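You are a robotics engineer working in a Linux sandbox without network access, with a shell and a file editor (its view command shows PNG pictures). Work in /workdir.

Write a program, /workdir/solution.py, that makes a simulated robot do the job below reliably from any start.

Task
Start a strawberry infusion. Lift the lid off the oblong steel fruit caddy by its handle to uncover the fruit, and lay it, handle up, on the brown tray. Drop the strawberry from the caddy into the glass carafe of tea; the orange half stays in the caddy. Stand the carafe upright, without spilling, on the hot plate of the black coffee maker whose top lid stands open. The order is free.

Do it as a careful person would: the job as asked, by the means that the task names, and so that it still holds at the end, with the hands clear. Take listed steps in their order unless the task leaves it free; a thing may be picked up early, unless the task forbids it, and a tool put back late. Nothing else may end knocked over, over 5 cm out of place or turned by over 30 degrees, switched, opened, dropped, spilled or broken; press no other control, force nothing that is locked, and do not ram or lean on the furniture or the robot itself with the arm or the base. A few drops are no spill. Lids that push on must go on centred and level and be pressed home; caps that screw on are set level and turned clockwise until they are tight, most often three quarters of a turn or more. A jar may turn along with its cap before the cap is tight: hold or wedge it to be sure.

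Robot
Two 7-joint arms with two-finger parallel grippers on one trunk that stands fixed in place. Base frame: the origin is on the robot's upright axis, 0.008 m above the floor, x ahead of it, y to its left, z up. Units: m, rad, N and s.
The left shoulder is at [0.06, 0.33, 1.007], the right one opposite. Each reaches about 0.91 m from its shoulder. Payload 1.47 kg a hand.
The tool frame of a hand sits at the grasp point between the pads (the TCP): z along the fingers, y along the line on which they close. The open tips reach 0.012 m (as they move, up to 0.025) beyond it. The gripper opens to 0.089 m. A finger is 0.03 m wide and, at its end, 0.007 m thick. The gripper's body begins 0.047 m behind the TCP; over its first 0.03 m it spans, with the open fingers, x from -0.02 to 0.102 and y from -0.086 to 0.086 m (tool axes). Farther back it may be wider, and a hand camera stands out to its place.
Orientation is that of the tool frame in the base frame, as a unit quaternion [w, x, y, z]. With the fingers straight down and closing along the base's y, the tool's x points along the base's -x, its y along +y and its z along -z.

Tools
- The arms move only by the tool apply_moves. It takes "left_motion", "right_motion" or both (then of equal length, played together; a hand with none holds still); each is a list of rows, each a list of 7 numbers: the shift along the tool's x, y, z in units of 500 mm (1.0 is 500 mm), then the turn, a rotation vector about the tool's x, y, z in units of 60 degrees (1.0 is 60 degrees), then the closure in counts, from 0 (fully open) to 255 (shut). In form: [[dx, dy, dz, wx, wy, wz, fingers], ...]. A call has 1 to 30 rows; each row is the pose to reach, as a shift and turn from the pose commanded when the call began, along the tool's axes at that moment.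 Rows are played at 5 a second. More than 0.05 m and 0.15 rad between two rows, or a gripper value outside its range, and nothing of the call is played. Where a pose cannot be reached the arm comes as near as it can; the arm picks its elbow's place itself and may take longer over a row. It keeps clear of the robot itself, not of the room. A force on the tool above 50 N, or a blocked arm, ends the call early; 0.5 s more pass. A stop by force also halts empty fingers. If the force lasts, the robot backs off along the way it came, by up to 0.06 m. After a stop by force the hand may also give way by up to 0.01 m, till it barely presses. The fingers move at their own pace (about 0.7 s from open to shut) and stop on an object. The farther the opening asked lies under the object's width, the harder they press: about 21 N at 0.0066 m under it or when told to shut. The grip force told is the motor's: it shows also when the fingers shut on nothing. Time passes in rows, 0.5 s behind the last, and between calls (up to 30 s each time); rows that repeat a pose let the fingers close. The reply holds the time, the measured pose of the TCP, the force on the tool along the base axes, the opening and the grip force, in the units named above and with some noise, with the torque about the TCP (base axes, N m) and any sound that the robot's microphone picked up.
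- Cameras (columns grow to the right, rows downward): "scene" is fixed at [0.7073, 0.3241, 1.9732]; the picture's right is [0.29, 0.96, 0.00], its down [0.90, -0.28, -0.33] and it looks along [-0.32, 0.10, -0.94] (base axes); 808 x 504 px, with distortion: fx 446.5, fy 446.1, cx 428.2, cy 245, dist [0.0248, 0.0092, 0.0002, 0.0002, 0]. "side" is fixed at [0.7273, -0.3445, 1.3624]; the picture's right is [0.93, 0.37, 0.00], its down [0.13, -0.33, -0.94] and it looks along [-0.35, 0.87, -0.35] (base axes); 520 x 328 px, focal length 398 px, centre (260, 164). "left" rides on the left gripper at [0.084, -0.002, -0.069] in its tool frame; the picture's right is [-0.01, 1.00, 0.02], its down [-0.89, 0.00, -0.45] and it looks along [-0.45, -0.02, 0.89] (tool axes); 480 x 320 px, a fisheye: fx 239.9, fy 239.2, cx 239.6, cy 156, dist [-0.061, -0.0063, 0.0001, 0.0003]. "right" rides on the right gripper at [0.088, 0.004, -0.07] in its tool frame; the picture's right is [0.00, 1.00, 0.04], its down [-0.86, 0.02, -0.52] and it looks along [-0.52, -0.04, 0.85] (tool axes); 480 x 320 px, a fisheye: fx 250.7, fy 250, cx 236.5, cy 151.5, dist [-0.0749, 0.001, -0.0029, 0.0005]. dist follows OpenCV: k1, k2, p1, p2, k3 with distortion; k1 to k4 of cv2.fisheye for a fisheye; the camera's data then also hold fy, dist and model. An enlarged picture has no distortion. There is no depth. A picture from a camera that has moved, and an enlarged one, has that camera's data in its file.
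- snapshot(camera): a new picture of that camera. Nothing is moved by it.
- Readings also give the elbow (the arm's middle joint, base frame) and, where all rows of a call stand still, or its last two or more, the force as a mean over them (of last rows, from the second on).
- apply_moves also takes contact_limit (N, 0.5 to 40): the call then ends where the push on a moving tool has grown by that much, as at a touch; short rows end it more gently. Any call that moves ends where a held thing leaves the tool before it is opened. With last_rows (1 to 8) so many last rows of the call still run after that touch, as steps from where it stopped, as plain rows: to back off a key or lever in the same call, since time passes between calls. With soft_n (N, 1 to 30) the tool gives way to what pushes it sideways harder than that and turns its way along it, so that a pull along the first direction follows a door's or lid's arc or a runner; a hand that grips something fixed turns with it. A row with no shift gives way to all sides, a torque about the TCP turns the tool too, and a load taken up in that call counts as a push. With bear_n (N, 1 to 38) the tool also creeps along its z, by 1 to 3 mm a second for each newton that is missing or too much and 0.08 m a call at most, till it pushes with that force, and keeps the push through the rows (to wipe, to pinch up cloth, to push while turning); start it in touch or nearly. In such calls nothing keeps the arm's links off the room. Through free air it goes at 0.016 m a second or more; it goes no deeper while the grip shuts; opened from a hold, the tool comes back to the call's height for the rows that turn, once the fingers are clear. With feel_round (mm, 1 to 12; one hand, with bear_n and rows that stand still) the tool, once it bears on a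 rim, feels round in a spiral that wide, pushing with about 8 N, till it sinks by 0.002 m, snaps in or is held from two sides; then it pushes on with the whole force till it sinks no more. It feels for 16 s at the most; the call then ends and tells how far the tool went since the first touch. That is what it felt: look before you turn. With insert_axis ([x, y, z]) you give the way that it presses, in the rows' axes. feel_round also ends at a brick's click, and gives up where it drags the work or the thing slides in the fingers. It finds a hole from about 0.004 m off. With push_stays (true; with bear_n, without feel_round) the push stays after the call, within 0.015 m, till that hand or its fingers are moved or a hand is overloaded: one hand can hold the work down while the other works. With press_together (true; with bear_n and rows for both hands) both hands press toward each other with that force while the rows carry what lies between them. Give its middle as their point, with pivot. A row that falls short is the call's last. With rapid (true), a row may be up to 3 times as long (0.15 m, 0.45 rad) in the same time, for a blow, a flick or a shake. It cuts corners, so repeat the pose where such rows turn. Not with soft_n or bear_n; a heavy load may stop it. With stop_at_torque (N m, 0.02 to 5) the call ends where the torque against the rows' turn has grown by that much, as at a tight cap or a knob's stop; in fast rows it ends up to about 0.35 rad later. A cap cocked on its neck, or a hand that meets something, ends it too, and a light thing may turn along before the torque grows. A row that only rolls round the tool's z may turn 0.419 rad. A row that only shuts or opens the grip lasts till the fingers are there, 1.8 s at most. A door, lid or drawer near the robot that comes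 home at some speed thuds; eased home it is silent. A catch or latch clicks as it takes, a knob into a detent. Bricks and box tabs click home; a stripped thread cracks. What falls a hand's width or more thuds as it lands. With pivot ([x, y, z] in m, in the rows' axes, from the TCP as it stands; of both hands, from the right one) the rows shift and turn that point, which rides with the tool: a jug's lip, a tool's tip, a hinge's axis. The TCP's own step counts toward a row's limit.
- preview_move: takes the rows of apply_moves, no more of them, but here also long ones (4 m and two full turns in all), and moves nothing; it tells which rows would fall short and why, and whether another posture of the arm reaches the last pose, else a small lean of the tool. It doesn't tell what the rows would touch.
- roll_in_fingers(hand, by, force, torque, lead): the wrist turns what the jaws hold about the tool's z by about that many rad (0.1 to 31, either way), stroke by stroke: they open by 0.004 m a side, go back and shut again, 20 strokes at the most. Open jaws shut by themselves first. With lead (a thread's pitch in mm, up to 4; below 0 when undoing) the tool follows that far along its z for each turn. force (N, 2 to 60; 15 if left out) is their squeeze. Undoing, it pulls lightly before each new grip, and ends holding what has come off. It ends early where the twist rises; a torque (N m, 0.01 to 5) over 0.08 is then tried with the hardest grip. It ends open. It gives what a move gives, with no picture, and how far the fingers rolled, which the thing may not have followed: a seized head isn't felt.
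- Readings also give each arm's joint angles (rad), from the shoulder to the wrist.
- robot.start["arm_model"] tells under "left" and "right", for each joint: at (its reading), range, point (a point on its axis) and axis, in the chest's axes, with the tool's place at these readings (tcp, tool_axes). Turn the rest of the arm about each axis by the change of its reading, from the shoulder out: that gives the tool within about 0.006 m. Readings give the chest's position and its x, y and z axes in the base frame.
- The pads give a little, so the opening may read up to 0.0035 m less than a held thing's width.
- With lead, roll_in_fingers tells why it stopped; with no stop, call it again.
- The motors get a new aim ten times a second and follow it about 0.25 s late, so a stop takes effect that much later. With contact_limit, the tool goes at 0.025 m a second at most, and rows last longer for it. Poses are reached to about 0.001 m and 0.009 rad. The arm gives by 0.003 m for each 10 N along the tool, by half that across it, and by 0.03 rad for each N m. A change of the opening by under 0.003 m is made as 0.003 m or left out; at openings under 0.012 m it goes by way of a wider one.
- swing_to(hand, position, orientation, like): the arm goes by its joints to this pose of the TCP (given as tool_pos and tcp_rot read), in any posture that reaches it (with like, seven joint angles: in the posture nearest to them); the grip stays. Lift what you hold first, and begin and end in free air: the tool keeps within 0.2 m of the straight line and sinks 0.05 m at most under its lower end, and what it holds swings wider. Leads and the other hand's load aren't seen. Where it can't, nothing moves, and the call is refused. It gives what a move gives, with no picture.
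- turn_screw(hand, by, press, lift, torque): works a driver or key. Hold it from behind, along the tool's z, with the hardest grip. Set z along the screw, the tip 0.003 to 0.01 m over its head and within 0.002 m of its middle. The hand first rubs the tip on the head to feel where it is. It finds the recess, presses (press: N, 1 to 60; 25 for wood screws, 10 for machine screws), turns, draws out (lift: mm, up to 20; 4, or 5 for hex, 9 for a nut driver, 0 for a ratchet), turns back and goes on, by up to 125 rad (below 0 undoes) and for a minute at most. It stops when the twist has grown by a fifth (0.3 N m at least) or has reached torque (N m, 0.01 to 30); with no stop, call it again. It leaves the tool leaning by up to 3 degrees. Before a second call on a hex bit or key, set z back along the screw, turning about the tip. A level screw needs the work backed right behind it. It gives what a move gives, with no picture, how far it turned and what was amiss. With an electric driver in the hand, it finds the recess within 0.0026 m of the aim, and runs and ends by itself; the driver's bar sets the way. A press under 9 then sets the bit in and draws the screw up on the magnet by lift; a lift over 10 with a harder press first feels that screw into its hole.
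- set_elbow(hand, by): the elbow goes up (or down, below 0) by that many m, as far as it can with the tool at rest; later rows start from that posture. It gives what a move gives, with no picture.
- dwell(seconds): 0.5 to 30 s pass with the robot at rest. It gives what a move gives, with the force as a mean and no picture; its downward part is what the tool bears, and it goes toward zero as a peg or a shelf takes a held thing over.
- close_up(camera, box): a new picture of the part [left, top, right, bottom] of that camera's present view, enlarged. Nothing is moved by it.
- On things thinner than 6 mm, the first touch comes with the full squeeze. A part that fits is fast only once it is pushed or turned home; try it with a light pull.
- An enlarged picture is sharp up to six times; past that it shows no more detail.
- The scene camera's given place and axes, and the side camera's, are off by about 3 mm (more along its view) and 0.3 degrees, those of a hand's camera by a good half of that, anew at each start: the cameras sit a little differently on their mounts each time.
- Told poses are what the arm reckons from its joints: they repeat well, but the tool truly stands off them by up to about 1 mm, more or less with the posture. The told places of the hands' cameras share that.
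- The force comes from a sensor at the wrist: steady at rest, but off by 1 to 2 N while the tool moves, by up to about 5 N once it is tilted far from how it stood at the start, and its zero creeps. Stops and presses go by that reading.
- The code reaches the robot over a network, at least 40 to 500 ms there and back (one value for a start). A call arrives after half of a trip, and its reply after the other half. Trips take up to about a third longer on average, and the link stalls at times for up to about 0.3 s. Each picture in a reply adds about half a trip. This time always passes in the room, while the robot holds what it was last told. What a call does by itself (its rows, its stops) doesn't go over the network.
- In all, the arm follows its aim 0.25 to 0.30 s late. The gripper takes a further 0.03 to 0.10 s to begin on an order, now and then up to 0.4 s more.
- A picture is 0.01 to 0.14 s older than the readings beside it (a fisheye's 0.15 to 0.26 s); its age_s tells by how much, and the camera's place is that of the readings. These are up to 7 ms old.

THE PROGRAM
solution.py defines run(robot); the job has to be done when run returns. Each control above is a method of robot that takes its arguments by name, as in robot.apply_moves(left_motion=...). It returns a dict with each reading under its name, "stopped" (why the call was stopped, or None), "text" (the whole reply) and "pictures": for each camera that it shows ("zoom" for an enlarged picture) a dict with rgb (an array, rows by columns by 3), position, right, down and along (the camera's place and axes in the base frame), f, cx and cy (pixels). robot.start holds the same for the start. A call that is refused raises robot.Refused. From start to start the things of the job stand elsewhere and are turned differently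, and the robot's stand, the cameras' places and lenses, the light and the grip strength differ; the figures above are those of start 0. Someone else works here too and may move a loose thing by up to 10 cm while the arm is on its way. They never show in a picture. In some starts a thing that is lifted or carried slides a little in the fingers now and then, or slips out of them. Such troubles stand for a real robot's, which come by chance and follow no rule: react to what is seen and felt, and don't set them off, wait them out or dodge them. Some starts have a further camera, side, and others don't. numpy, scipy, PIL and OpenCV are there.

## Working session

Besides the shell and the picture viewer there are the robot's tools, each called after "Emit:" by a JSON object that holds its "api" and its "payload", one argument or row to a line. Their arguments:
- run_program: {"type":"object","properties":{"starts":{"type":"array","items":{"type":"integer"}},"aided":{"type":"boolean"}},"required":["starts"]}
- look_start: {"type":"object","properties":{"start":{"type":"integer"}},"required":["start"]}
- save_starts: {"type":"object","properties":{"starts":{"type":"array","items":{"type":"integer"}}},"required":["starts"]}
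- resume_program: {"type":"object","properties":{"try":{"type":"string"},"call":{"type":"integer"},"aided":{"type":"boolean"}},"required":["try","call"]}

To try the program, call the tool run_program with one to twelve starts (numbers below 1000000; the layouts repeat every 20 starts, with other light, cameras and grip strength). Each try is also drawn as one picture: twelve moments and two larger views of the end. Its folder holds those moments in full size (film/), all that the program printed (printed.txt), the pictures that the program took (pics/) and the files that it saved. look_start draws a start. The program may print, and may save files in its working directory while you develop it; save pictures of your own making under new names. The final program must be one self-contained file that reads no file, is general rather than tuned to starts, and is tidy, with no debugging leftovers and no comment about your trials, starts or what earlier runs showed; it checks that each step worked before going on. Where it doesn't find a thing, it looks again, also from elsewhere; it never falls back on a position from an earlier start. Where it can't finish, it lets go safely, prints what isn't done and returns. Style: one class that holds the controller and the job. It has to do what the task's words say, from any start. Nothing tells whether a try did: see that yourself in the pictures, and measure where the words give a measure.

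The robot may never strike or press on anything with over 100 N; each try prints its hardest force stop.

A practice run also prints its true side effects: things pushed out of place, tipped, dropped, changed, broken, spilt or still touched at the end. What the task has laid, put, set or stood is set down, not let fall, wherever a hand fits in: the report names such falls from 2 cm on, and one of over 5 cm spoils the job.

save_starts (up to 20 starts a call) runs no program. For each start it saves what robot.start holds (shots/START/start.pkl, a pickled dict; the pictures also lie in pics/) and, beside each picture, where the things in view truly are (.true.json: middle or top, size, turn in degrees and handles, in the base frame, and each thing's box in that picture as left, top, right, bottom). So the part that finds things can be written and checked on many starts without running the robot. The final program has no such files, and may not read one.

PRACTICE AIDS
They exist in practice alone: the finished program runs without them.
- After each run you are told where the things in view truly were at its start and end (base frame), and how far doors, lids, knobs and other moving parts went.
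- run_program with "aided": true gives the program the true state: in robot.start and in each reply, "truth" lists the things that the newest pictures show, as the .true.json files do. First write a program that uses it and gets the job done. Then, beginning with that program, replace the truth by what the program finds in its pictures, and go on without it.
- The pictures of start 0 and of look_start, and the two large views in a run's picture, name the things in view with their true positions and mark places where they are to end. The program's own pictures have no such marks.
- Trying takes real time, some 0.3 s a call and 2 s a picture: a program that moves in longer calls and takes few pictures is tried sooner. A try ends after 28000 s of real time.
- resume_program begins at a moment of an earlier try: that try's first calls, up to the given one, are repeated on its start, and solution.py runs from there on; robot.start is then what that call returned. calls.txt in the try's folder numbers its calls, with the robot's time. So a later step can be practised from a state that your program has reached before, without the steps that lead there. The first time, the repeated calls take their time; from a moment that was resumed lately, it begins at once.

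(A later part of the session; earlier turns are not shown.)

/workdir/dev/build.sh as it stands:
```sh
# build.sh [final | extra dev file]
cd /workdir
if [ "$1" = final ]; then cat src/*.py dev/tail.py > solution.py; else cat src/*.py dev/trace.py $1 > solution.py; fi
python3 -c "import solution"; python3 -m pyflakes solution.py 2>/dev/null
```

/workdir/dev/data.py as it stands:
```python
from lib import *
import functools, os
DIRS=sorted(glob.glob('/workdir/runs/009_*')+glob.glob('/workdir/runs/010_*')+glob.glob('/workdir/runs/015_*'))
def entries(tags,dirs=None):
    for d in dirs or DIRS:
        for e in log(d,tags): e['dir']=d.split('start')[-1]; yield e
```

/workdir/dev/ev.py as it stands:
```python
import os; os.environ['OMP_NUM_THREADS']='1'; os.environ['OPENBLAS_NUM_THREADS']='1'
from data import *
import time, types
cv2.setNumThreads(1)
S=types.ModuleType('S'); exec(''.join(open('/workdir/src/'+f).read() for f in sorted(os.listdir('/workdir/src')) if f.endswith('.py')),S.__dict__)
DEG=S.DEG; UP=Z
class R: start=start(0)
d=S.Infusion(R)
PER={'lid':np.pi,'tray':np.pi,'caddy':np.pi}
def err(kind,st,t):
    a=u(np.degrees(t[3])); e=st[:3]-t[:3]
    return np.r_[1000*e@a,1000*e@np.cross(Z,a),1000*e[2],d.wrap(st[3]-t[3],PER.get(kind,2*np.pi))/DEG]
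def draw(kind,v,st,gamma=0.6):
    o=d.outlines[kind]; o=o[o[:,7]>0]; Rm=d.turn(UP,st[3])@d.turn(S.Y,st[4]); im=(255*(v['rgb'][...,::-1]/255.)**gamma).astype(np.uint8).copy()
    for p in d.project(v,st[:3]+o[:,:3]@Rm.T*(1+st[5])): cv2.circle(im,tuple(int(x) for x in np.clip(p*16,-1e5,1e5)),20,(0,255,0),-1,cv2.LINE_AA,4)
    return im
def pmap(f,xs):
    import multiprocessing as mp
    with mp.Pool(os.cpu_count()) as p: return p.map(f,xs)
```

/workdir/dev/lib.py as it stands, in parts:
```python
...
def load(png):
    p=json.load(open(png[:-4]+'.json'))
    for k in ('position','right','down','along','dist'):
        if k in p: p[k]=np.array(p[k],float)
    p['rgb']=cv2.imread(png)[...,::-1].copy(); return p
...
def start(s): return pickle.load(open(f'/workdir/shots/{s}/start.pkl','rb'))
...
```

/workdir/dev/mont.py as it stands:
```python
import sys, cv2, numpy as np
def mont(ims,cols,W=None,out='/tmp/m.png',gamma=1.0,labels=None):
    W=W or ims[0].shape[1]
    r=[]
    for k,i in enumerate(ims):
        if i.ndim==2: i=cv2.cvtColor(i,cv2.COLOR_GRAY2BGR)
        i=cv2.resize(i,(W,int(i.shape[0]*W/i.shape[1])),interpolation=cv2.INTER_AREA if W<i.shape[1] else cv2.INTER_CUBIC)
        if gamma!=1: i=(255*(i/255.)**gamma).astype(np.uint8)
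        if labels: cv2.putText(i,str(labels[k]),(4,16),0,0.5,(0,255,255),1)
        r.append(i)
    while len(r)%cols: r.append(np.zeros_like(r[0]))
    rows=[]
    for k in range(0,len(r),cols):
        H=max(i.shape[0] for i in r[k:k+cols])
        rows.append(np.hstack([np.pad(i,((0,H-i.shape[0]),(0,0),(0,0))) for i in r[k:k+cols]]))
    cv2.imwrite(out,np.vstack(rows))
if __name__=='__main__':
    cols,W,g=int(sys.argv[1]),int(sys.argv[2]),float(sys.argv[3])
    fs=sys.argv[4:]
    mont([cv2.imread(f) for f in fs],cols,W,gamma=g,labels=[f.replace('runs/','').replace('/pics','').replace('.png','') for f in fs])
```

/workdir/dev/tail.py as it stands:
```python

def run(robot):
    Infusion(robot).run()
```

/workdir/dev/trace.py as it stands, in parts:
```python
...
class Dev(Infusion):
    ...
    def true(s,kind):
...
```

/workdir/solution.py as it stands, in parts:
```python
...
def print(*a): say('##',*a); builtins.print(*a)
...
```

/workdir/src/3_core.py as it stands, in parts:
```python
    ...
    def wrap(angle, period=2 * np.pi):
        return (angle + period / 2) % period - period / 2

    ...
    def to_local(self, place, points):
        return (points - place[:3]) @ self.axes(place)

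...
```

```bash
cd /workdir; for r in runs/02[0-9]_* runs/030*; do echo "== $r"; head -c 900 $r/printed.txt; done | cut -c1-200 | head -120; cat runs/030_start46/solution.py | tail -30
```

```text
== runs/020_start27
== runs/021_start27
== runs/022_start27
== runs/023_start27
Traceback (most recent call last):
  File "solution.py", line 8, in run
    mv([[0]*6+[117],d+[117],d+[117]])
    ~~^^^^^^^^^^^^^^^^^^^^^^^^^^^^^^^
  File "solution.py", line 4, in mv
    def mv(rows): return robot.apply_moves(**{h+'_motion':rows})
                         ~~~~~~~~~~~~~~~~~^^^^^^^^^^^^^^^^^^^^^^
Refused: row 2 steps farther than a row can; nothing moved
== runs/024_start27
== runs/025_start27
== runs/026_start27
== runs/027_start27
== runs/028_start46
== runs/029_start46
== runs/030_start46
171: 31.6/5.9>5.9 171: 31.6/5.3>6.1 174: 31.6/7.6>8.1 174: 31.6/7.5>7.2 177: 31.2/10.0>9.8 177: 31.2/10.9>10.3 171: 32.0/5.4>5.5 171: 31.6/5.2>5.3
def run(robot):
    h='left'; out=[]
    for c in (171,171,174,174,177,177,171,171):
        robot.apply_moves(left_motion=[[0]*6+[117]])
        r=robot.apply_moves(left_motion=[[0]*6+[c]]); r2=robot.dwell(seconds=12 if c==177 else 1)
        out.append('%d: %.1f/%.1f>%.1f'%(c,1e3*r2[h+'_finger_gap'],r[h+'_gripper_force'],r2[h+'_gripper_force']))
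    print(*out)
```

```bash
cd /workdir/dev; cat > t_b49.py <<'EOF'
from ev import *
for r in sorted(glob.glob('/workdir/runs/037_*')+glob.glob('/workdir/runs/032_start2*')+glob.glob('/workdir/runs/019_*')):
    L=pickle.load(open(r+'/log.pkl','rb'))
    for e in L:
        if e['tag']=='strawberry near':
            t=e['T']['strawberry']; h=min(e['poses'],key=lambda h:np.linalg.norm(e['poses'][h][0]-t['centre'])); R=e['poses'][h][1]
            a=u(t['yaw'])
            print(r[-11:],t['size'],'askew',round(np.degrees(np.arcsin(abs(R[:,1]@a)))),'lean',round(np.degrees(np.arccos(-R[2,2]))),'side',round(np.degrees(np.arcsin(R[2,1]))),'end size',L[-1]['T']['strawberry']['size'])
print(t)
EOF
python3 t_b49.py; cat ../runs/020_start27/solution.py | tail -30; ls ../runs/020_start27 ../runs/029_start46; cat ../runs/029_start46/*.txt | grep -v " s " | head -30 | cut -c1-400
```

```text
019_start27 [0.039, 0.034, 0.029] askew 39 lean 10 side -7 end size [0.039, 0.034, 0.029]
019_start31 [0.039, 0.034, 0.029] askew 48 lean 10 side -7 end size [0.039, 0.034, 0.029]
019_start34 [0.039, 0.034, 0.029] askew 41 lean 10 side -4 end size [0.039, 0.034, 0.029]
019_start34 [0.039, 0.034, 0.029] askew 8 lean 5 side 0 end size [0.039, 0.034, 0.029]
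019_start38 [0.039, 0.034, 0.029] askew 37 lean 5 side 2 end size [0.039, 0.034, 0.029]
019_start46 [0.039, 0.034, 0.029] askew 1 lean 5 side 0 end size [0.039, 0.034, 0.029]
032_start21 [0.039, 0.034, 0.029] askew 7 lean 10 side -4 end size [0.039, 0.034, 0.029]
032_start21 [0.039, 0.034, 0.029] askew 34 lean 10 side 0 end size [0.039, 0.034, 0.029]
032_start25 [0.039, 0.034, 0.029] askew 27 lean 5 side 2 end size [0.039, 0.034, 0.029]
032_start25 [0.039, 0.034, 0.029] askew 5 lean 5 side 2 end size [0.039, 0.034, 0.029]
032_start28 [0.039, 0.034, 0.029] askew 23 lean 10 side -6 end size [0.039, 0.034, 0.029]
032_start28 [0.039, 0.034, 0.029] askew 31 lean 5 side 1 end size [0.039, 0.034, 0.029]
037_start26 [0.039, 0.034, 0.029] askew 1 lean 10 side 0 end size [0.039, 0.034, 0.029]
037_start33 [0.039, 0.034, 0.029] askew 43 lean 5 side -1 end size [0.039, 0.034, 0.029]
037_start36 [0.039, 0.034, 0.029] askew 25 lean 10 side -2 end size [0.039, 0.034, 0.029]
037_start49 [0.039, 0.034, 0.029] askew 49 lean 5 side 4 end size [0.039, 0.034, 0.029]
{'name': 'strawberry', 'centre': [0.471, 0.417, 0.869], 'size': [0.039, 0.034, 0.029], 'yaw': 56.0, 'tilt': 0, 'foot_top_z': [0.854, 0.883]}
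def run(robot):
    h=min(('left','right'),key=lambda h:robot.start[h+'_tool_pos'][2]); out=[]
    def f(*cs):
        t=f.t; r=robot.apply_moves(**{h+'_motion':[[0]*6+[c] for c in cs]}); r2=robot.dwell(seconds=.5); f.t=r2['time_s']
        out.append('%s ask %.1f gap %.1f %.1f F %.1f %.1f fz %.1f dt %.1f %s'%(cs,88.9*(1-cs[-1]/255),1e3*r[h+'_finger_gap'],1e3*r2[h+'_finger_gap'],r[h+'_gripper_force'],r2[h+'_gripper_force'],r2[h+'_contact_force'][2],r['time_s']-t,r['stopped'] or '')); f.text=r['text']
        return r2[h+'_gripper_force']
    f.t=robot.start['time_s']
    for c in (143,147,151,155,157): f(c-15,c)
    for c in range(159,174):
        for i in range(4): f(c-15,c)
    open('out.txt','w').write('\n'.join(out)+'\n'+f.text)
../runs/020_start27:
calls.txt
film
film.png
out.txt
printed.txt
solution.py

../runs/029_start46:
calls.txt
film
film.png
out.txt
printed.txt
solution.py

162: 0.6 1.7 0.1S DENT 3.8 1.8 2.5 0.2 0.0 0.1 0.1 0.0 0.1 
163: 0.9 0.1 0.1 0.1 0.0 0.1 0.1 0.0 0.1 0.0 0.0 0.0 
164: 0.8 0.5 0.1 0.5 0.6 0.1 0.0 0.1 0.0 0.1 0.1 0.1 
165: 1.2 0.2 0.1 1.4 0.5 0.4 0.3 1.1 0.9 0.3 1.3 1.1 
166: 1.7 1.0 1.4 1.4 2.1 1.0 1.0 0.6 0.8 1.5 0.9 1.9 
170: 6.8S DENT 12.5 DENT 6.5 6.0 6.0 6.1 6.1 6.4 5.7 6.3 6.4 5.8 
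```

```bash
cd /workdir; sh dev/build.sh final; cp solution.py /workdir/dev/final_a.py; cat > solution.py <<'EOF'
def run(robot):
    s = robot.start
    print(s['time_s'],s['left_tool_pos'],s['left_finger_gap'],s['left_gripper_force'],s['left_contact_force'])
EOF
grep -A22 "^release strawberry" runs/037_start49/trace.txt | cut -c1-110; grep -n NOTE runs/037_start49/trace.txt
```

```text
release strawberry gap 0.0316 grip 7.2 tcp [ 1.5 -3.7 31.4] tilt 7 z 141 off [-244.   30.]
  .166.5 apply l 1 [0.268 0.709 1.022] F [0.1, 0.1, 0.1] gap 0.0476 0.0 q [-0.51 -0.18 -0.52  2.05 -0.09  1.25
  NOTE heard thud
  .168.4 apply l 7 [0.269 0.709 1.092] F [0.6, -0.3, 0.0] gap 0.0476 0.1 q [-0.5  -0.18 -0.51  1.85 -0.09  1.4
plan to look closely 2.24 14
  .170.5 swing l 0 [0.183 0.687 1.127] F [0.4, 0.5, 0.3] gap 0.0476 0.2 q [-1.49 -0.39 -0.05  2.05  0.5   1.5 
  .171.7 apply l 1 [0.183 0.687 1.127] F [0.2, -0.2, -0.1] gap 0.0888 0.1 q [-1.49 -0.39 -0.05  2.05  0.5   1.
  .174.3 swing l 0 [0.241 0.618 1.123] F [0.1, -0.1, 0.0] gap 0.0888 0.0 q [-0.97 -0.8   0.    2.4  -0.06  1.1
fit carafe close [0.269 0.709 0.852 1.085 0.   ] score 0.86 err [-0.4  0.5  1.6  0.2]
tea 0.63
tea 0.79
plan to look closely 2.53 6
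  .179.0 swing l 0 [0.334 0.729 1.206] F [0.5, 0.4, 0.0] gap 0.0888 0.1 q [-1.04 -0.46 -0.01  2.12  0.33  0.78
  .182.8 swing l 0 [0.397 0.607 1.147] F [0.3, 0.5, 0.0] gap 0.0888 0.0 q [-0.45 -0.64  0.02  2.48 -1.12  0.78
fit maker close [0.48  0.825 0.853 0.59  0.   ] score 0.96 err [ 0.5  2.   3.3 -1.2]
plan to look closely 2.29 12
  .187.4 swing l 0 [0.248 0.675 1.107] F [-0.1, 0.0, 0.0] gap 0.0888 0.0 q [-0.91 -0.59 -0.    2.32 -0.36  1.0
  .189.8 swing l 0 [0.211 0.668 1.135] F [0.5, 0.0, -0.2] gap 0.0888 0.0 q [-1.36 -0.54 -0.02  2.16  0.39  1.3
  .192.7 swing l 0 [0.269 0.6   1.114] F [0.2, 0.4, -0.2] gap 0.0888 0.1 q [-0.72 -0.82 -0.    2.46 -0.36  1.1
fit carafe close [0.269 0.708 0.851 1.085 0.   ] score 0.85 err [-0.5  0.2  1.4  0.2]
plan dock 0.52 20
plan to the hot plate 0.52 20
  .196.2 apply l 1 [0.269 0.601 1.114] F [0.0, 0.1, 0.0] gap 0.0295 0.0 q [-0.72 -0.82 -0.    2.46 -0.36  1.1 
103:  NOTE heard thud
```

Emit:
{"api": "resume_program", "payload": {
  "try": "037_start49",
  "call": 103
}}

```text
start 49: the program ran to its end; ended at 168 s after 0 calls; force stops 0; side effects: strawberry broken; strawberry is still touched; picture: runs/038_start49/film.png
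truly, at the start (base frame, m): pan lid middle [0.528, 0.377, 0.967], turned 52.0 degrees; serving tray middle [0.788, 0.56, 0.859], turned 134.0 degrees; coffee carafe middle [0.28, 0.729, 0.917], turned -118.0 degrees; front coffee maker hot plate top [0.481, 0.823, 0.884], turned -55.0 degrees
truly, at the end (base frame, m): pan lid middle [0.787, 0.557, 0.877], turned 44.0 degrees; serving tray middle [0.788, 0.56, 0.859], turned 134.0 degrees; strawberry middle [0.265, 0.708, 1.006], turned 72.0 degrees; coffee carafe middle [0.28, 0.729, 0.917], turned -118.0 degrees; front coffee maker hot plate top [0.481, 0.823, 0.884], turned -55.0 degrees; front coffee maker switch middle [0.41, 0.774, 0.864], turned to -0.0 degrees (shut 0.0, open 44.0); middle coffee maker switch middle [0.248, 0.926, 0.864], turned to -0.0 degrees (shut 0.0, open 44.0); front coffee maker middle [0.523, 0.852, 0.994], turned -55.0 degrees; middle coffee maker lid middle [0.358, 1.01, 1.147], turned to -0.0 degrees (shut 0.0, open 100.0); middle coffee maker middle [0.358, 1.009, 0.994], turned -53.0 degrees; food pan middle [0.534, 0.376, 0.9], turned 53.0 degrees
truly, parts that move: front coffee maker switch turns from 0 (shut) to 44 (open) degrees: -0 at the start, -0 to -0 on the way, -0 at the end; middle coffee maker lid turns from 0 (shut) to 100 (open) degrees: -0 at the start, -0 to -0 on the way, -0 at the end; middle coffee maker switch turns from 0 (shut) to 44 (open) degrees: -0 at the start, -0 to -0 on the way, -0 at the end; front coffee maker lid turns from 0 (shut) to 100 (open) degrees: 100 at the start, 100 to 100 on the way, 100 at the end; microwave door turns from 0 (shut) to 95 (open) degrees: 0 at the start, 0 to 0 on the way, 0 at the end; microwave counter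 left sliding door slides from 0 (shut) to 354 (open) mm: 0 at the start, 0 to 0 on the way, 0 at the end
167.6 [0.2685, 0.7087, 1.0216] 0.0321 7.7 [0.2, -0.2, 0.3]
```

Emit:
{"api": "resume_program", "payload": {
  "try": "037_start49",
  "call": 96
}}

```text
start 49: the program ran to its end; ended at 154 s after 0 calls; force stops 0; side effects: none; picture: runs/039_start49/film.png
truly, at the start (base frame, m): pan lid middle [0.528, 0.377, 0.967], turned 52.0 degrees; serving tray middle [0.788, 0.56, 0.859], turned 134.0 degrees; coffee carafe middle [0.28, 0.729, 0.917], turned -118.0 degrees; front coffee maker hot plate top [0.481, 0.823, 0.884], turned -55.0 degrees
truly, at the end (base frame, m): pan lid middle [0.787, 0.557, 0.877], turned 44.0 degrees; serving tray middle [0.788, 0.56, 0.859], turned 134.0 degrees; strawberry middle [0.471, 0.417, 0.869], turned 56.0 degrees; coffee carafe middle [0.28, 0.729, 0.917], turned -118.0 degrees; front coffee maker hot plate top [0.481, 0.823, 0.884], turned -55.0 degrees; food pan middle [0.534, 0.376, 0.9], turned 53.0 degrees; orange half middle [0.598, 0.328, 0.872], turned 53.0 degrees; front coffee maker switch middle [0.41, 0.774, 0.864], turned to -0.0 degrees (shut 0.0, open 44.0); microwave counter left sliding door middle [0.532, 0.257, 0.487], slid to 0.0 (shut 0.0, open 0.354)
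truly, parts that move: front coffee maker switch turns from 0 (shut) to 44 (open) degrees: -0 at the start, -0 to -0 on the way, -0 at the end; middle coffee maker lid turns from 0 (shut) to 100 (open) degrees: -0 at the start, -0 to -0 on the way, -0 at the end; middle coffee maker switch turns from 0 (shut) to 44 (open) degrees: -0 at the start, -0 to -0 on the way, -0 at the end; front coffee maker lid turns from 0 (shut) to 100 (open) degrees: 100 at the start, 100 to 100 on the way, 100 at the end; microwave door turns from 0 (shut) to 95 (open) degrees: 0 at the start, 0 to 0 on the way, 0 at the end; microwave counter left sliding door slides from 0 (shut) to 354 (open) mm: 0 at the start, 0 to 0 on the way, 0 at the end
154.2 [0.4737, 0.4178, 0.8836] 0.0484 0.0 [0.1, -0.1, 0.1]
```

```bash
cd /workdir; cat runs/029_start46/solution.py; cat runs/028_start46/out.txt | cut -c1-300 | head; cat runs/025_start27/solution.py; head -c 1500 runs/025_start27/out.txt; sed -n 1,200p runs/020_start27/out.txt | awk 'NR>5 && NR<66' | cut -c7-80 | sed 's/ask //; s/gap //' | paste - - | head -32
```

```text
import numpy as np
def run(robot):
    h=min(('left','right'),key=lambda h:robot.start[h+'_tool_pos'][2]); out=[]
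    def mv(rows): return robot.apply_moves(**{h+'_motion':rows})
    try:
        add=0
        for c in (162,163,164,165,166,170):
            out.append('\n%d: '%c)
            for i in range(12):
                mv([[0]*6+[c+add-10]])
                r=mv([[0]*6+[c+add]]); b=r[h+'_gripper_force']; s=bool(r['stopped'])
                out.append('%.1f%s '%(b,'S'*s))
                if s or b>9: add+=6; out.append('DENT ')
    finally: open('out.txt','w').write(''.join(out)+'\n')

32/6>6 32/6>6 32/6>6 32/6>6 32/5>5 32/6>5 32/6>6 32/5>6 32/5>5 32/5>5 32/6>5 32/6>6 32/6>5 32/5>5 32/5>6 32/6>6 32/6>6 32/6>6 32/6>6 32/6>7 32/6>7 32/5>5 32/5>4 32/5>6 32/6>6 32/6>5 
32/5>5 32/6>6 32/6>6 32/6>6 32/6>5 32/5>6 32/6>6 32/5>6 32/5>6 32/6>6 32/6>6 32/6>5 32/6>6 32/5>6 32/6>6 32/6>5 32/5>6 32/6>7 32/5>6 32/5>5 32/6>6 32/6>6 32/6>6 32/6>6 32/5>7 32/6>6 
32/6>6 32/6>6 32/6>6 32/6>6 32/6>6 32/6>6 32/5>6 32/6>5 32/5>6 32/6>5 32/6>6 32/5>6 32/5>6 32/6>5 32/6>5 32/6>5 32/6>5 32/5>5 32/7>6 32/5>5 32/5>5 32/6>7 32/6>6 32/6>6 32/6>5 32/7>6 
import numpy as np
def run(robot):
    h=min(('left','right'),key=lambda h:robot.start[h+'_tool_pos'][2]); out=[]; rg=np.random.default_rng(1)
    def mv(rows): return robot.apply_moves(**{h+'_motion':rows})
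    try:
        c=171
        for i in range(110):
            t=mv([[0]*6+[c-48]])['time_s']
            r=mv([[.002*(k%2),0,0,0,0,0,c-round(9.4*k)] for k in (4,3,2,1,0)]); a,s=r[h+'_gripper_force'],bool(r['stopped'])
            out.append('%.1f%s '%(a,'S'*s)+('(%.1fs) '%(r['time_s']-t) if i<4 else ''))
            if s or a>9 or a<1.5:
                r2=robot.dwell(seconds=1); b=r2[h+'_gripper_force']; out.append('[%.1f -> %.1f/%.1f] '%(1e3*r[h+'_finger_gap'],1e3*r2[h+'_finger_gap'],b))
                if b<2.5: c+=4; out.append('DENT ')
        for i in range(3):
            t=mv([[0]*6+[c-48]])['time_s']
            r=robot.roll_in_fingers(hand=h,by=-.1*(-1)**i,force=4,lead=-1)
            out.append('\n%.1fs '%(r['time_s']-t)+' | '.join(l for l in r['text'].split('\n') if not any(k in l for k in('left_','joint','elbow','chest','torque:'))))
    finally: open('out.txt','w').write(''.join(out)+'\n')
8.7 (1.8s) 3.9 (2.4s) 7.3 (1.8s) 4.9 (1.8s) 4.5 5.1 4.3 5.4 5.1 4.9 5.9 5.0 10.2 [30.4 -> 30.7/4.2] 3.9 4.5 3.7 4.7 3.9 4.3 3.8 4.4 4.7 4.0 4.3 4.5 4.5 4.2 4.3 4.9 4.7 3.5 4.4 4.3 4.0 4.0 4.3 4.6 4.5 4.3 10.0 [30.4 -> 30.7/4.1] 3.8 4.3 4.9 4.0 4.3 4.3 4.0 4.6 4.6 3.8 3.9 3.5 5.0 4.0 3.8 4.2 3.8 4.0 4.1 3.8 4.5 3.8 4.5 4.8 4.3 4.4 3.7 3.9 3.8 3.9 3.7 3.9 4.5 4.6 4.9 4.9 5.1 4.2 4.2 4.4 4.3 4.0 5.1 3.7 4.5 4.1 4.2 5.3 4.6 3.7 5.7 4.7 5.0 4.0 4.3 5.0 4.7 4.3 4.2 4.0 4.7 3.7 4.3 4.3 4.8 4.8 4.9 4.3 3.8 4.3 
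4.9s time_s: 522.8 | right_tool_pos: [0.6076, -0.0512, 0.8966] | right_tcp_rot: [-0.071, 0.949, 0.303, 0.056] | right_contact_force: [-0.6, 0.2, -0.1] | right_mean force: [-0.65, -0.15, -0.11] | right_finger_gap: 0.0237 | right_gripper_force: 0.1 | fingers rolled: -0.105 | strokes: 1
4.8s time_s: 528.8 | right_tool_pos: [0.6075, -0.051, 0.8991] | right_tcp_rot: [-0.074, 0.963, 0.254, 0.051] | right_contact_force: [-0.4, -0.2, 0.2] | right_mean force: [-0.57, -0.09, 0.02] | right_finger_gap: 0.024 | right_gripper_force: 0.0 | fingers rolled: 0.105 | strokes: 1
4.9s time_s: 534.9 | right_tool_pos: [0.6082, -0.0495, 0.9067] | right_tcp_rot: [-0.07, 0.949, 0.303, 0.051] | right_contact_force: [-0.6, 0.0, -0.2] | right_mean force: [-0.73, 0.2, 0.25] | right_finger_gap: 0.0192 | right_gripper_force: 0.0 | fingers rolled: -0.105 | strokes: 1
159) 33.5 33.6 33.3 F 0.7 0.6 fz 0.1 dt 1.5 	159) 33.5 33.3 33.3 F 0.3 0.4 fz 0.2 dt 1.6 
159) 33.5 33.6 33.6 F 0.9 0.2 fz -0.1 dt 1.6 	159) 33.5 33.6 33.6 F 0.2 0.1 fz 0.2 dt 1.5 
160) 33.1 33.6 33.6 F 0.1 0.3 fz 0.1 dt 1.4 	160) 33.1 33.6 33.6 F 0.1 0.3 fz 0.2 dt 1.3 
160) 33.1 33.6 33.6 F 0.0 0.1 fz -0.1 dt 1.6 	160) 33.1 33.6 33.6 F 0.0 0.1 fz 0.0 dt 1.6 
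161) 32.8 32.6 32.6 F 1.4 0.9 fz 0.3 dt 1.6 	161) 32.8 33.3 33.3 F 0.6 0.2 fz 0.3 dt 1.5 
161) 32.8 33.3 33.3 F 0.8 0.2 fz 0.2 dt 1.6 	161) 32.8 33.3 33.3 F 0.1 0.1 fz 0.0 dt 1.6 
162) 32.4 32.6 32.6 F 0.7 0.7 fz 0.2 dt 1.6 	162) 32.4 32.6 32.6 F 0.7 0.3 fz 0.1 dt 1.4 
162) 32.4 33.3 33.3 F 0.9 0.7 fz 0.0 dt 1.5 	162) 32.4 32.6 32.6 F 1.2 0.5 fz 0.3 dt 1.2 
163) 32.1 32.3 32.3 F 1.8 1.9 fz 0.2 dt 1.6 	163) 32.1 32.6 32.6 F 1.4 1.1 fz 0.2 dt 1.6 
163) 32.1 32.6 32.6 F 0.9 0.4 fz 0.2 dt 1.6 	163) 32.1 32.3 32.3 F 1.0 1.2 fz 0.4 dt 1.6 
164) 31.7 32.3 32.3 F 2.1 2.3 fz 0.4 dt 1.3 	164) 31.7 33.9 31.4 F 0.0 0.0 fz -0.4 dt 2.1 stopped in row 2 (rig
164) 31.7 32.0 32.0 F 0.1 0.0 fz -0.1 dt 1.6 	164) 31.7 32.0 32.0 F 0.0 0.1 fz -0.3 dt 1.3 
165) 31.4 31.4 31.4 F 0.1 0.0 fz -0.4 dt 1.5 	165) 31.4 31.4 31.4 F 0.2 0.0 fz -0.3 dt 1.6 
165) 31.4 31.4 31.4 F 0.0 0.2 fz -0.4 dt 1.6 	165) 31.4 31.4 31.4 F 0.1 0.0 fz -0.2 dt 1.4 
166) 31.0 31.4 31.4 F 0.0 0.1 fz -0.3 dt 1.4 	166) 31.0 31.4 31.4 F 0.1 0.1 fz -0.5 dt 1.5 
166) 31.0 31.4 31.4 F 0.0 0.1 fz -0.3 dt 1.6 	166) 31.0 31.4 31.4 F 0.0 0.1 fz -0.5 dt 1.6 
167) 30.7 30.4 30.4 F 0.2 0.1 fz -0.4 dt 1.8 	167) 30.7 30.4 30.4 F 0.0 0.0 fz -0.6 dt 1.3 
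167) 30.7 30.4 30.4 F 0.1 0.0 fz -0.4 dt 1.6 	167) 30.7 30.4 30.4 F 0.0 0.0 fz -0.6 dt 1.6 
168) 30.3 30.4 30.4 F 0.0 0.0 fz -0.4 dt 1.6 	168) 30.3 30.4 30.4 F 0.1 0.1 fz -0.6 dt 1.6 
168) 30.3 30.4 30.4 F 0.2 0.0 fz -0.4 dt 1.5 	168) 30.3 30.4 30.4 F 0.0 0.1 fz -0.4 dt 1.6 
169) 30.0 30.4 30.4 F 0.2 0.0 fz -0.4 dt 1.6 	169) 30.0 30.4 30.4 F 0.0 0.1 fz -0.4 dt 1.5 
169) 30.0 30.4 30.4 F 0.1 0.1 fz -0.6 dt 1.6 	169) 30.0 30.4 30.4 F 0.0 0.0 fz -0.7 dt 1.3 
170) 29.6 29.4 29.4 F 0.9 1.1 fz -0.6 dt 1.5 	170) 29.6 30.1 30.1 F 0.7 0.8 fz -0.5 dt 1.6 
170) 29.6 30.1 30.1 F 0.5 0.5 fz -0.4 dt 1.7 	170) 29.6 29.4 29.4 F 1.1 1.4 fz -0.5 dt 1.5 
171) 29.3 30.1 30.1 F 0.7 0.1 fz -0.6 dt 1.6 	171) 29.3 29.4 29.4 F 1.9 1.8 fz -0.5 dt 1.6 
171) 29.3 29.4 29.4 F 1.2 0.9 fz -0.6 dt 1.4 	171) 29.3 30.1 30.1 F 0.3 0.6 fz -0.3 dt 1.7 
172) 28.9 29.4 29.4 F 1.1 1.4 fz -0.4 dt 1.6 	172) 28.9 29.1 29.1 F 1.7 1.8 fz -0.4 dt 1.4 
172) 28.9 29.4 29.4 F 1.1 0.9 fz -0.2 dt 1.5 	172) 28.9 29.1 29.1 F 1.4 2.1 fz -0.3 dt 1.6 
173) 28.6 29.1 29.1 F 2.5 2.6 fz -0.4 dt 1.6 	173) 28.6 28.5 28.5 F 0.0 0.1 fz -0.1 dt 2.0 stopped in row 2 (rig
173) 28.6 28.5 28.5 F 0.0 0.0 fz 0.0 dt 1.6 	173) 28.6 28.5 28.5 F 0.1 0.0 fz -0.1 dt 1.4 
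```

```bash
cd /workdir; cat > dev/e8.py <<'EOF'
import numpy as np
from scipy.spatial.transform import Rotation
class H:
    def __init__(s,robot):
        s.r=robot; s.h=min(('left','right'),key=lambda h:robot.start[h+'_tool_pos'][2]); w,x,y,z=robot.start[s.h+'_tcp_rot']; s.R=Rotation.from_quat([x,y,z,w]).as_matrix(); s.c=117; s.t=robot.start['time_s']
    def show(s,tag,r):
        print(tag,'%.1fs'%(r['time_s']-s.t),'%.1f/%.1f'%(1e3*r[s.h+'_finger_gap'],r[s.h+'_gripper_force']),r[s.h+'_contact_force'],r['stopped'] or '',r.get('heard') or '',end=' | '); s.t=r['time_s']
    def row(s,dz,c): return [*(np.array([0,0,dz*.002])@s.R).tolist(),0,0,0,int(c)]
    def rows(s,tag,rows): s.c=rows[-1][-1]; s.show(tag,s.r.apply_moves(**{s.h+'_motion':rows}))
    def up(s,mm,n=1): s.rows('up',[s.row(mm*(i+1)/n,s.c) for i in range(n)])
    def to(s,c): s.rows(c,[s.row(0,c)])
    def wait(s,t): s.show('wait',s.r.dwell(seconds=t))
def run(robot):
    h=H(robot)
EOF
(cat dev/e8.py; echo "    h.up(2.5); h.wait(.6); h.to(173); h.wait(.5); h.up(5,3); h.wait(10)") > solution.py
```

```text
(no output)
```

Emit:
{"api": "resume_program", "payload": {
  "try": "037_start49",
  "call": 96
}}

```text
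start 49: the program ran to its end; ended at 170 s after 6 calls; force stops 0; side effects: strawberry is still touched; picture: runs/040_start49/film.png
truly, at the start (base frame, m): pan lid middle [0.528, 0.377, 0.967], turned 52.0 degrees; serving tray middle [0.788, 0.56, 0.859], turned 134.0 degrees; coffee carafe middle [0.28, 0.729, 0.917], turned -118.0 degrees; front coffee maker hot plate top [0.481, 0.823, 0.884], turned -55.0 degrees
truly, at the end (base frame, m): pan lid middle [0.787, 0.557, 0.877], turned 44.0 degrees; serving tray middle [0.788, 0.56, 0.859], turned 134.0 degrees; strawberry middle [0.467, 0.416, 0.873], turned 65.0 degrees; coffee carafe middle [0.28, 0.729, 0.917], turned -118.0 degrees; front coffee maker hot plate top [0.481, 0.823, 0.884], turned -55.0 degrees; food pan middle [0.534, 0.376, 0.9], turned 53.0 degrees; orange half middle [0.598, 0.328, 0.872], turned 53.0 degrees; front coffee maker switch middle [0.41, 0.774, 0.864], turned to -0.0 degrees (shut 0.0, open 44.0); microwave counter left sliding door middle [0.532, 0.257, 0.487], slid to 0.0 (shut 0.0, open 0.354)
truly, parts that move: front coffee maker switch turns from 0 (shut) to 44 (open) degrees: -0 at the start, -0 to -0 on the way, -0 at the end; microwave counter left sliding door slides from 0 (shut) to 354 (open) mm: 0 at the start, 0 to 0 on the way, 0 at the end
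up 0.7s 48.4/0.2 [0.2, 0.0, 0.0]   | wait 1.2s 48.4/0.0 [0.0, 0.1, -0.1]   | 173 1.0s 30.4/4.4 [-1.0, 0.6, 4.1]   | wait 1.1s 30.4/4.0 [-0.9, 0.5, 4.1]   | up 1.2s 29.5/2.6 [0.1, -0.2, 0.0]   | wait 10.5s 29.5/2.1 [0.2, -0.1, -0.1]   |
```

```bash
cd /workdir; python3 - <<'EOF'
s=open('dev/e8.py').read()
s=s.replace("r.get('heard') or '',end=' | ')","r.get('heard') or '',*[((1e3*(np.array(t['centre'])-r[s.h+'_tool_pos'])@s.R).round().tolist(),t['yaw'],t['tilt'],t['size'] if t['size']!=[.039,.034,.029] else '') for t in r.get('truth') or [] if t['name']=='strawberry'],end='\\n')")
open('dev/e8.py','w').write(s)
EOF
(cat dev/e8.py; echo "    z=lambda:robot.close_up(camera='left',box=[160,150,320,290]); print(h.R.round(2)); h.wait(.5); z(); h.to(173); h.wait(.5); z()") > solution.py
```

```text
(no output)
```

Emit:
{"api": "resume_program", "payload": {
  "try": "037_start49",
  "call": 96,
  "aided": true
}}

```text
start 49: the program ran to its end; ended at 158 s after 5 calls; force stops 0; side effects: strawberry broken; strawberry is still touched; picture: runs/041_start49/film.png
truly, at the start (base frame, m): pan lid middle [0.528, 0.377, 0.967], turned 52.0 degrees; serving tray middle [0.788, 0.56, 0.859], turned 134.0 degrees; coffee carafe middle [0.28, 0.729, 0.917], turned -118.0 degrees; front coffee maker hot plate top [0.481, 0.823, 0.884], turned -55.0 degrees
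truly, at the end (base frame, m): pan lid middle [0.787, 0.557, 0.877], turned 44.0 degrees; serving tray middle [0.788, 0.56, 0.859], turned 134.0 degrees; strawberry middle [0.47, 0.416, 0.869], turned 56.0 degrees; coffee carafe middle [0.28, 0.729, 0.917], turned -118.0 degrees; front coffee maker hot plate top [0.481, 0.823, 0.884], turned -55.0 degrees; food pan middle [0.534, 0.376, 0.9], turned 53.0 degrees; orange half middle [0.598, 0.328, 0.872], turned 53.0 degrees; front coffee maker switch middle [0.41, 0.774, 0.864], turned to -0.0 degrees (shut 0.0, open 44.0); microwave counter left sliding door middle [0.532, 0.257, 0.487], slid to 0.0 (shut 0.0, open 0.354)
truly, parts that move: front coffee maker switch turns from 0 (shut) to 44 (open) degrees: -0 at the start, -0 to -0 on the way, -0 at the end; microwave counter left sliding door slides from 0 (shut) to 354 (open) mm: 0 at the start, 0 to 0 on the way, 0 at the end
[[ 0.26 -0.96 -0.05]
 [-0.96 -0.25 -0.08]
 [ 0.06  0.07 -1.  ]]
wait 1.0s 48.4/0.2 [0.1, -0.1, 0.0]   ([-1.0, 2.0, 15.0], 56.0, 0, '')
173 1.7s 32.1/8.2 [-0.5, -0.2, 2.6]   ([-0.0, 3.0, 15.0], 56.0, 0, '')
wait 1.1s 32.1/8.2 [-0.5, -0.1, 2.7]   ([-0.0, 3.0, 15.0], 56.0, 0, '')
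```

```bash
cd /workdir; python3 dev/mont.py 2 520 0.8 runs/041_start49/pics/*zoom.png; ls runs/041_start49/pics
```

```text
123_zoom.json
123_zoom.png
126_zoom.json
126_zoom.png
```

View /tmp/m.png

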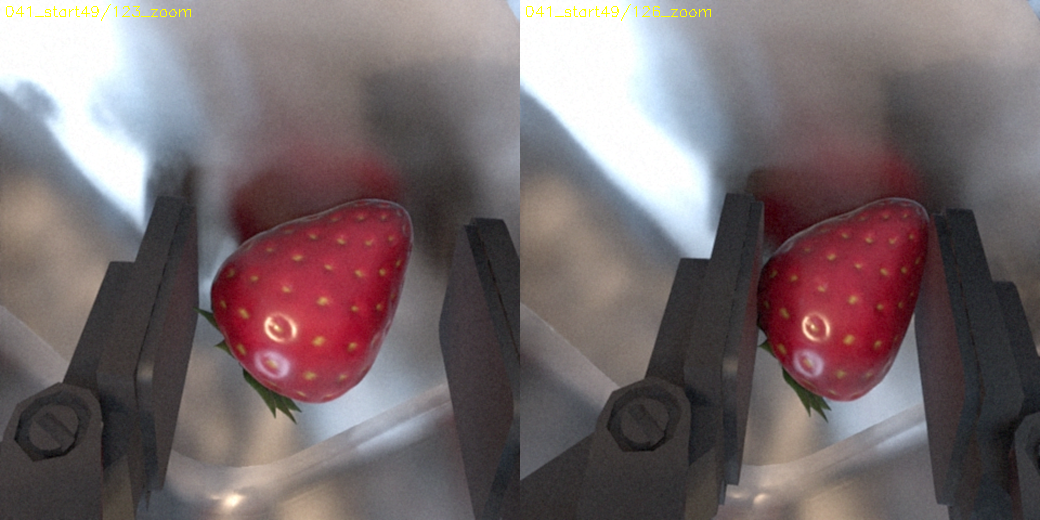

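```bash
cd /workdir; (cat dev/e8.py; echo "    h.wait(.5); h.rows('ramp',[[.001*(k%2),0,0,0,0,0,173-round(9.4*k)] for k in (4,3,2,1,0)]); h.wait(.5); h.wait(3)") > solution.py
```

```text
(no output)
```

Emit:
{"api": "resume_program", "payload": {
  "try": "037_start49",
  "call": 96,
  "aided": true
}}

```text
start 49: the program ran to its end; ended at 162 s after 4 calls; force stops 0; side effects: strawberry broken; strawberry is still touched; picture: runs/042_start49/film.png
truly, at the start (base frame, m): pan lid middle [0.528, 0.377, 0.967], turned 52.0 degrees; serving tray middle [0.788, 0.56, 0.859], turned 134.0 degrees; coffee carafe middle [0.28, 0.729, 0.917], turned -118.0 degrees; front coffee maker hot plate top [0.481, 0.823, 0.884], turned -55.0 degrees
truly, at the end (base frame, m): pan lid middle [0.787, 0.557, 0.877], turned 44.0 degrees; serving tray middle [0.788, 0.56, 0.859], turned 134.0 degrees; strawberry middle [0.469, 0.416, 0.869], turned 57.0 degrees; coffee carafe middle [0.28, 0.729, 0.917], turned -118.0 degrees; front coffee maker hot plate top [0.481, 0.823, 0.884], turned -55.0 degrees; food pan middle [0.534, 0.376, 0.9], turned 53.0 degrees; orange half middle [0.598, 0.328, 0.872], turned 53.0 degrees; front coffee maker switch middle [0.41, 0.774, 0.864], turned to -0.0 degrees (shut 0.0, open 44.0); microwave counter left sliding door middle [0.532, 0.257, 0.487], slid to 0.0 (shut 0.0, open 0.354)
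truly, parts that move: front coffee maker switch turns from 0 (shut) to 44 (open) degrees: -0 at the start, -0 to -0 on the way, -0 at the end; microwave counter left sliding door slides from 0 (shut) to 354 (open) mm: 0 at the start, 0 to 0 on the way, 0 at the end
wait 1.0s 48.4/0.2 [0.1, -0.1, 0.0]   ([-1.0, 2.0, 15.0], 56.0, 0, '')
ramp 2.1s 32.1/9.2 [0.2, -0.1, 3.0]   ([-1.0, 4.0, 15.0], 57.0, 0, '')
wait 1.0s 31.6/8.1 [0.0, -0.2, 3.1]   ([-1.0, 4.0, 15.0], 57.0, 0, '')
wait 3.6s 31.6/8.2 [0.0, -0.1, 3.2]   ([-1.0, 4.0, 15.0], 57.0, 0, '')
```

```bash
cd /workdir; (cat dev/e8.py; echo "    h.wait(.5); h.to(169); h.wait(.5); h.up(6,3); h.wait(2)") > solution.py
```

```text
(no output)
```

Emit:
{"api": "resume_program", "payload": {
  "try": "037_start49",
  "call": 96,
  "aided": true
}}

```text
start 49: the program ran to its end; ended at 161 s after 5 calls; force stops 0; side effects: strawberry is still touched; picture: runs/043_start49/film.png
truly, at the start (base frame, m): pan lid middle [0.528, 0.377, 0.967], turned 52.0 degrees; serving tray middle [0.788, 0.56, 0.859], turned 134.0 degrees; coffee carafe middle [0.28, 0.729, 0.917], turned -118.0 degrees; front coffee maker hot plate top [0.481, 0.823, 0.884], turned -55.0 degrees
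truly, at the end (base frame, m): pan lid middle [0.787, 0.557, 0.877], turned 44.0 degrees; serving tray middle [0.788, 0.56, 0.859], turned 134.0 degrees; strawberry middle [0.469, 0.416, 0.874], turned 56.0 degrees; coffee carafe middle [0.28, 0.729, 0.917], turned -118.0 degrees; front coffee maker hot plate top [0.481, 0.823, 0.884], turned -55.0 degrees; food pan middle [0.534, 0.376, 0.9], turned 53.0 degrees; orange half middle [0.598, 0.328, 0.872], turned 53.0 degrees; front coffee maker switch middle [0.41, 0.774, 0.864], turned to -0.0 degrees (shut 0.0, open 44.0); microwave counter left sliding door middle [0.532, 0.257, 0.487], slid to 0.0 (shut 0.0, open 0.354)
truly, parts that move: front coffee maker switch turns from 0 (shut) to 44 (open) degrees: -0 at the start, -0 to -0 on the way, -0 at the end; microwave counter left sliding door slides from 0 (shut) to 354 (open) mm: 0 at the start, 0 to 0 on the way, 0 at the end
wait 1.0s 48.4/0.2 [0.1, -0.1, 0.0]   ([-1.0, 2.0, 15.0], 56.0, 0, '')
169 1.0s 33.2/7.6 [0.3, -0.1, 0.7]   ([-0.0, 3.0, 15.0], 56.0, 0, '')
wait 1.1s 33.2/7.5 [0.4, 0.0, 1.0]   ([-0.0, 3.0, 15.0], 56.0, 0, '')
up 1.2s 33.2/7.9 [0.1, 0.1, 0.2]   ([-1.0, 4.0, 16.0], 56.0, 0, '')
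wait 2.6s 33.2/7.7 [0.2, 0.1, -0.1]   ([-1.0, 4.0, 16.0], 56.0, 0, '')
```

```bash
cd /workdir; cp dev/final_a.py solution.py; cd dev; cat > t_yaw.py <<'EOF'
from ev import *
ims=[]; E=[]
for r in sorted(glob.glob('/workdir/runs/0*')):
    if not os.path.exists(r+'/log.pkl') or int(r.split('/')[-1][:3])<9: continue
    for e in log(r,['strawberry close']):
        if 'strawberry' in e['T'] and 'food pan' in e['T'] and 'args' in e: e['dir']=r[-11:]; E.append(e)
pickle.dump(E,open('/tmp/berries.pkl','wb'))
for e in E:
    t=e['T']['strawberry']; print(e['dir'],'rel',round(d.wrap(t['yaw']-e['T']['food pan']['yaw'],180)),'tilt',t['tilt'],'at',(1000*d.to_local(np.r_[true(e['T'],'caddy'),0],np.array(t['centre']))[:2]).round(),'err',e['err'][[0,1,3]],round(e['score'],2))
EOF
python3 t_yaw.py | sed 's/  */ /g'
```

```text
016_start33 rel -5 tilt 0 at [-11. 41.] err [ 0.1 -1.8 4.9] 0.95
016_start34 rel 4 tilt 0 at [ 8. 86.] err [ 0.5 -1.6 8.1] 0.94
017_start27 rel 0 tilt 0 at [-6. 79.] err [ 1. -3.4 12.3] 0.96
017_start31 rel -5 tilt 0 at [-7. 88.] err [ 1. -3.6 13.9] 0.93
017_start38 rel -4 tilt 0 at [-10. 48.] err [-0.8 -0. 5.4] 0.95
017_start40 rel 2 tilt 0 at [-21. 70.] err [ 0.4 -2. 7.6] 0.91
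017_start42 rel 1 tilt 0 at [-13. 83.] err [ 1.4 -2.3 12. ] 0.94
017_start44 rel 1 tilt 0 at [-20. 63.] err [ 0.5 -1.1 8.3] 0.93
017_start45 rel 5 tilt 0 at [-12. 41.] err [ 1.5 -2. 6.3] 0.93
017_start46 rel -4 tilt 0 at [-13. 44.] err [ 0.6 -0.7 4.5] 0.93
019_start27 rel 0 tilt 0 at [-6. 79.] err [ 1.7 -2.5 7.7] 0.96
019_start31 rel -5 tilt 0 at [-7. 88.] err [ 1.5 -3.4 14.3] 0.95
019_start34 rel 4 tilt 0 at [ 8. 86.] err [ 1.5 -1.4 8.5] 0.93
019_start34 rel -8 tilt 123 at [ 38. 240.] err [ 4.5 242. 143. ] 0.0
019_start34 rel -8 tilt 123 at [ 38. 240.] err [3.1 0.4 9.6] 0.84
019_start34 rel -8 tilt 123 at [ 38. 240.] err [ 0.6 -1.6 12.7] 0.91
019_start38 rel -4 tilt 0 at [-10. 48.] err [-0.1 -0.4 6.2] 0.96
019_start46 rel -4 tilt 0 at [-13. 44.] err [ 1.3 -0.8 6.2] 0.94
032_start21 rel 5 tilt 0 at [-15. 63.] err [ 1.4 -1.6 6.8] 0.96
032_start21 rel 77 tilt 105 at [ 31. 273.] err [273. 30.8 116. ] 0.0
032_start21 rel 77 tilt 105 at [ 31. 273.] err [ 5.1 -0.3 -23.3] 0.72
032_start21 rel 77 tilt 105 at [ 31. 273.] err [ 1.2 2.6 -23. ] 0.85
032_start25 rel 5 tilt 0 at [-12. 41.] err [ 2.3 -0.9 5.1] 0.94
032_start25 rel -68 tilt 0 at [ 93. 248.] err [-194.2 178.1 -155. ] 0.0
032_start25 rel -68 tilt 0 at [ 93. 248.] err [ -5.2 15.1 -155. ] 0.65
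032_start25 rel -68 tilt 0 at [ 93. 248.] err [ 2. 1.4 -3.1] 0.91
032_start28 rel -4 tilt 0 at [-24. 69.] err [ 1.4 -0.9 7.6] 0.91
032_start28 rel -12 tilt 0 at [ 65. 232.] err [ -15.6 -241.5 1. ] 0.0
032_start28 rel -12 tilt 0 at [ 65. 232.] err [-0.4 -1.3 3.5] 0.91
037_start26 rel -4 tilt 0 at [-13. 44.] err [-0. -0.2 4.3] 0.93
037_start33 rel -5 tilt 0 at [-11. 41.] err [ 1. -1.8 7.1] 0.94
037_start36 rel 6 tilt 0 at [-1. 48.] err [ 1.4 -1. 6.4] 0.91
037_start49 rel 3 tilt 0 at [-5. 75.] err [ 0.8 -2. 7.4] 0.92
```

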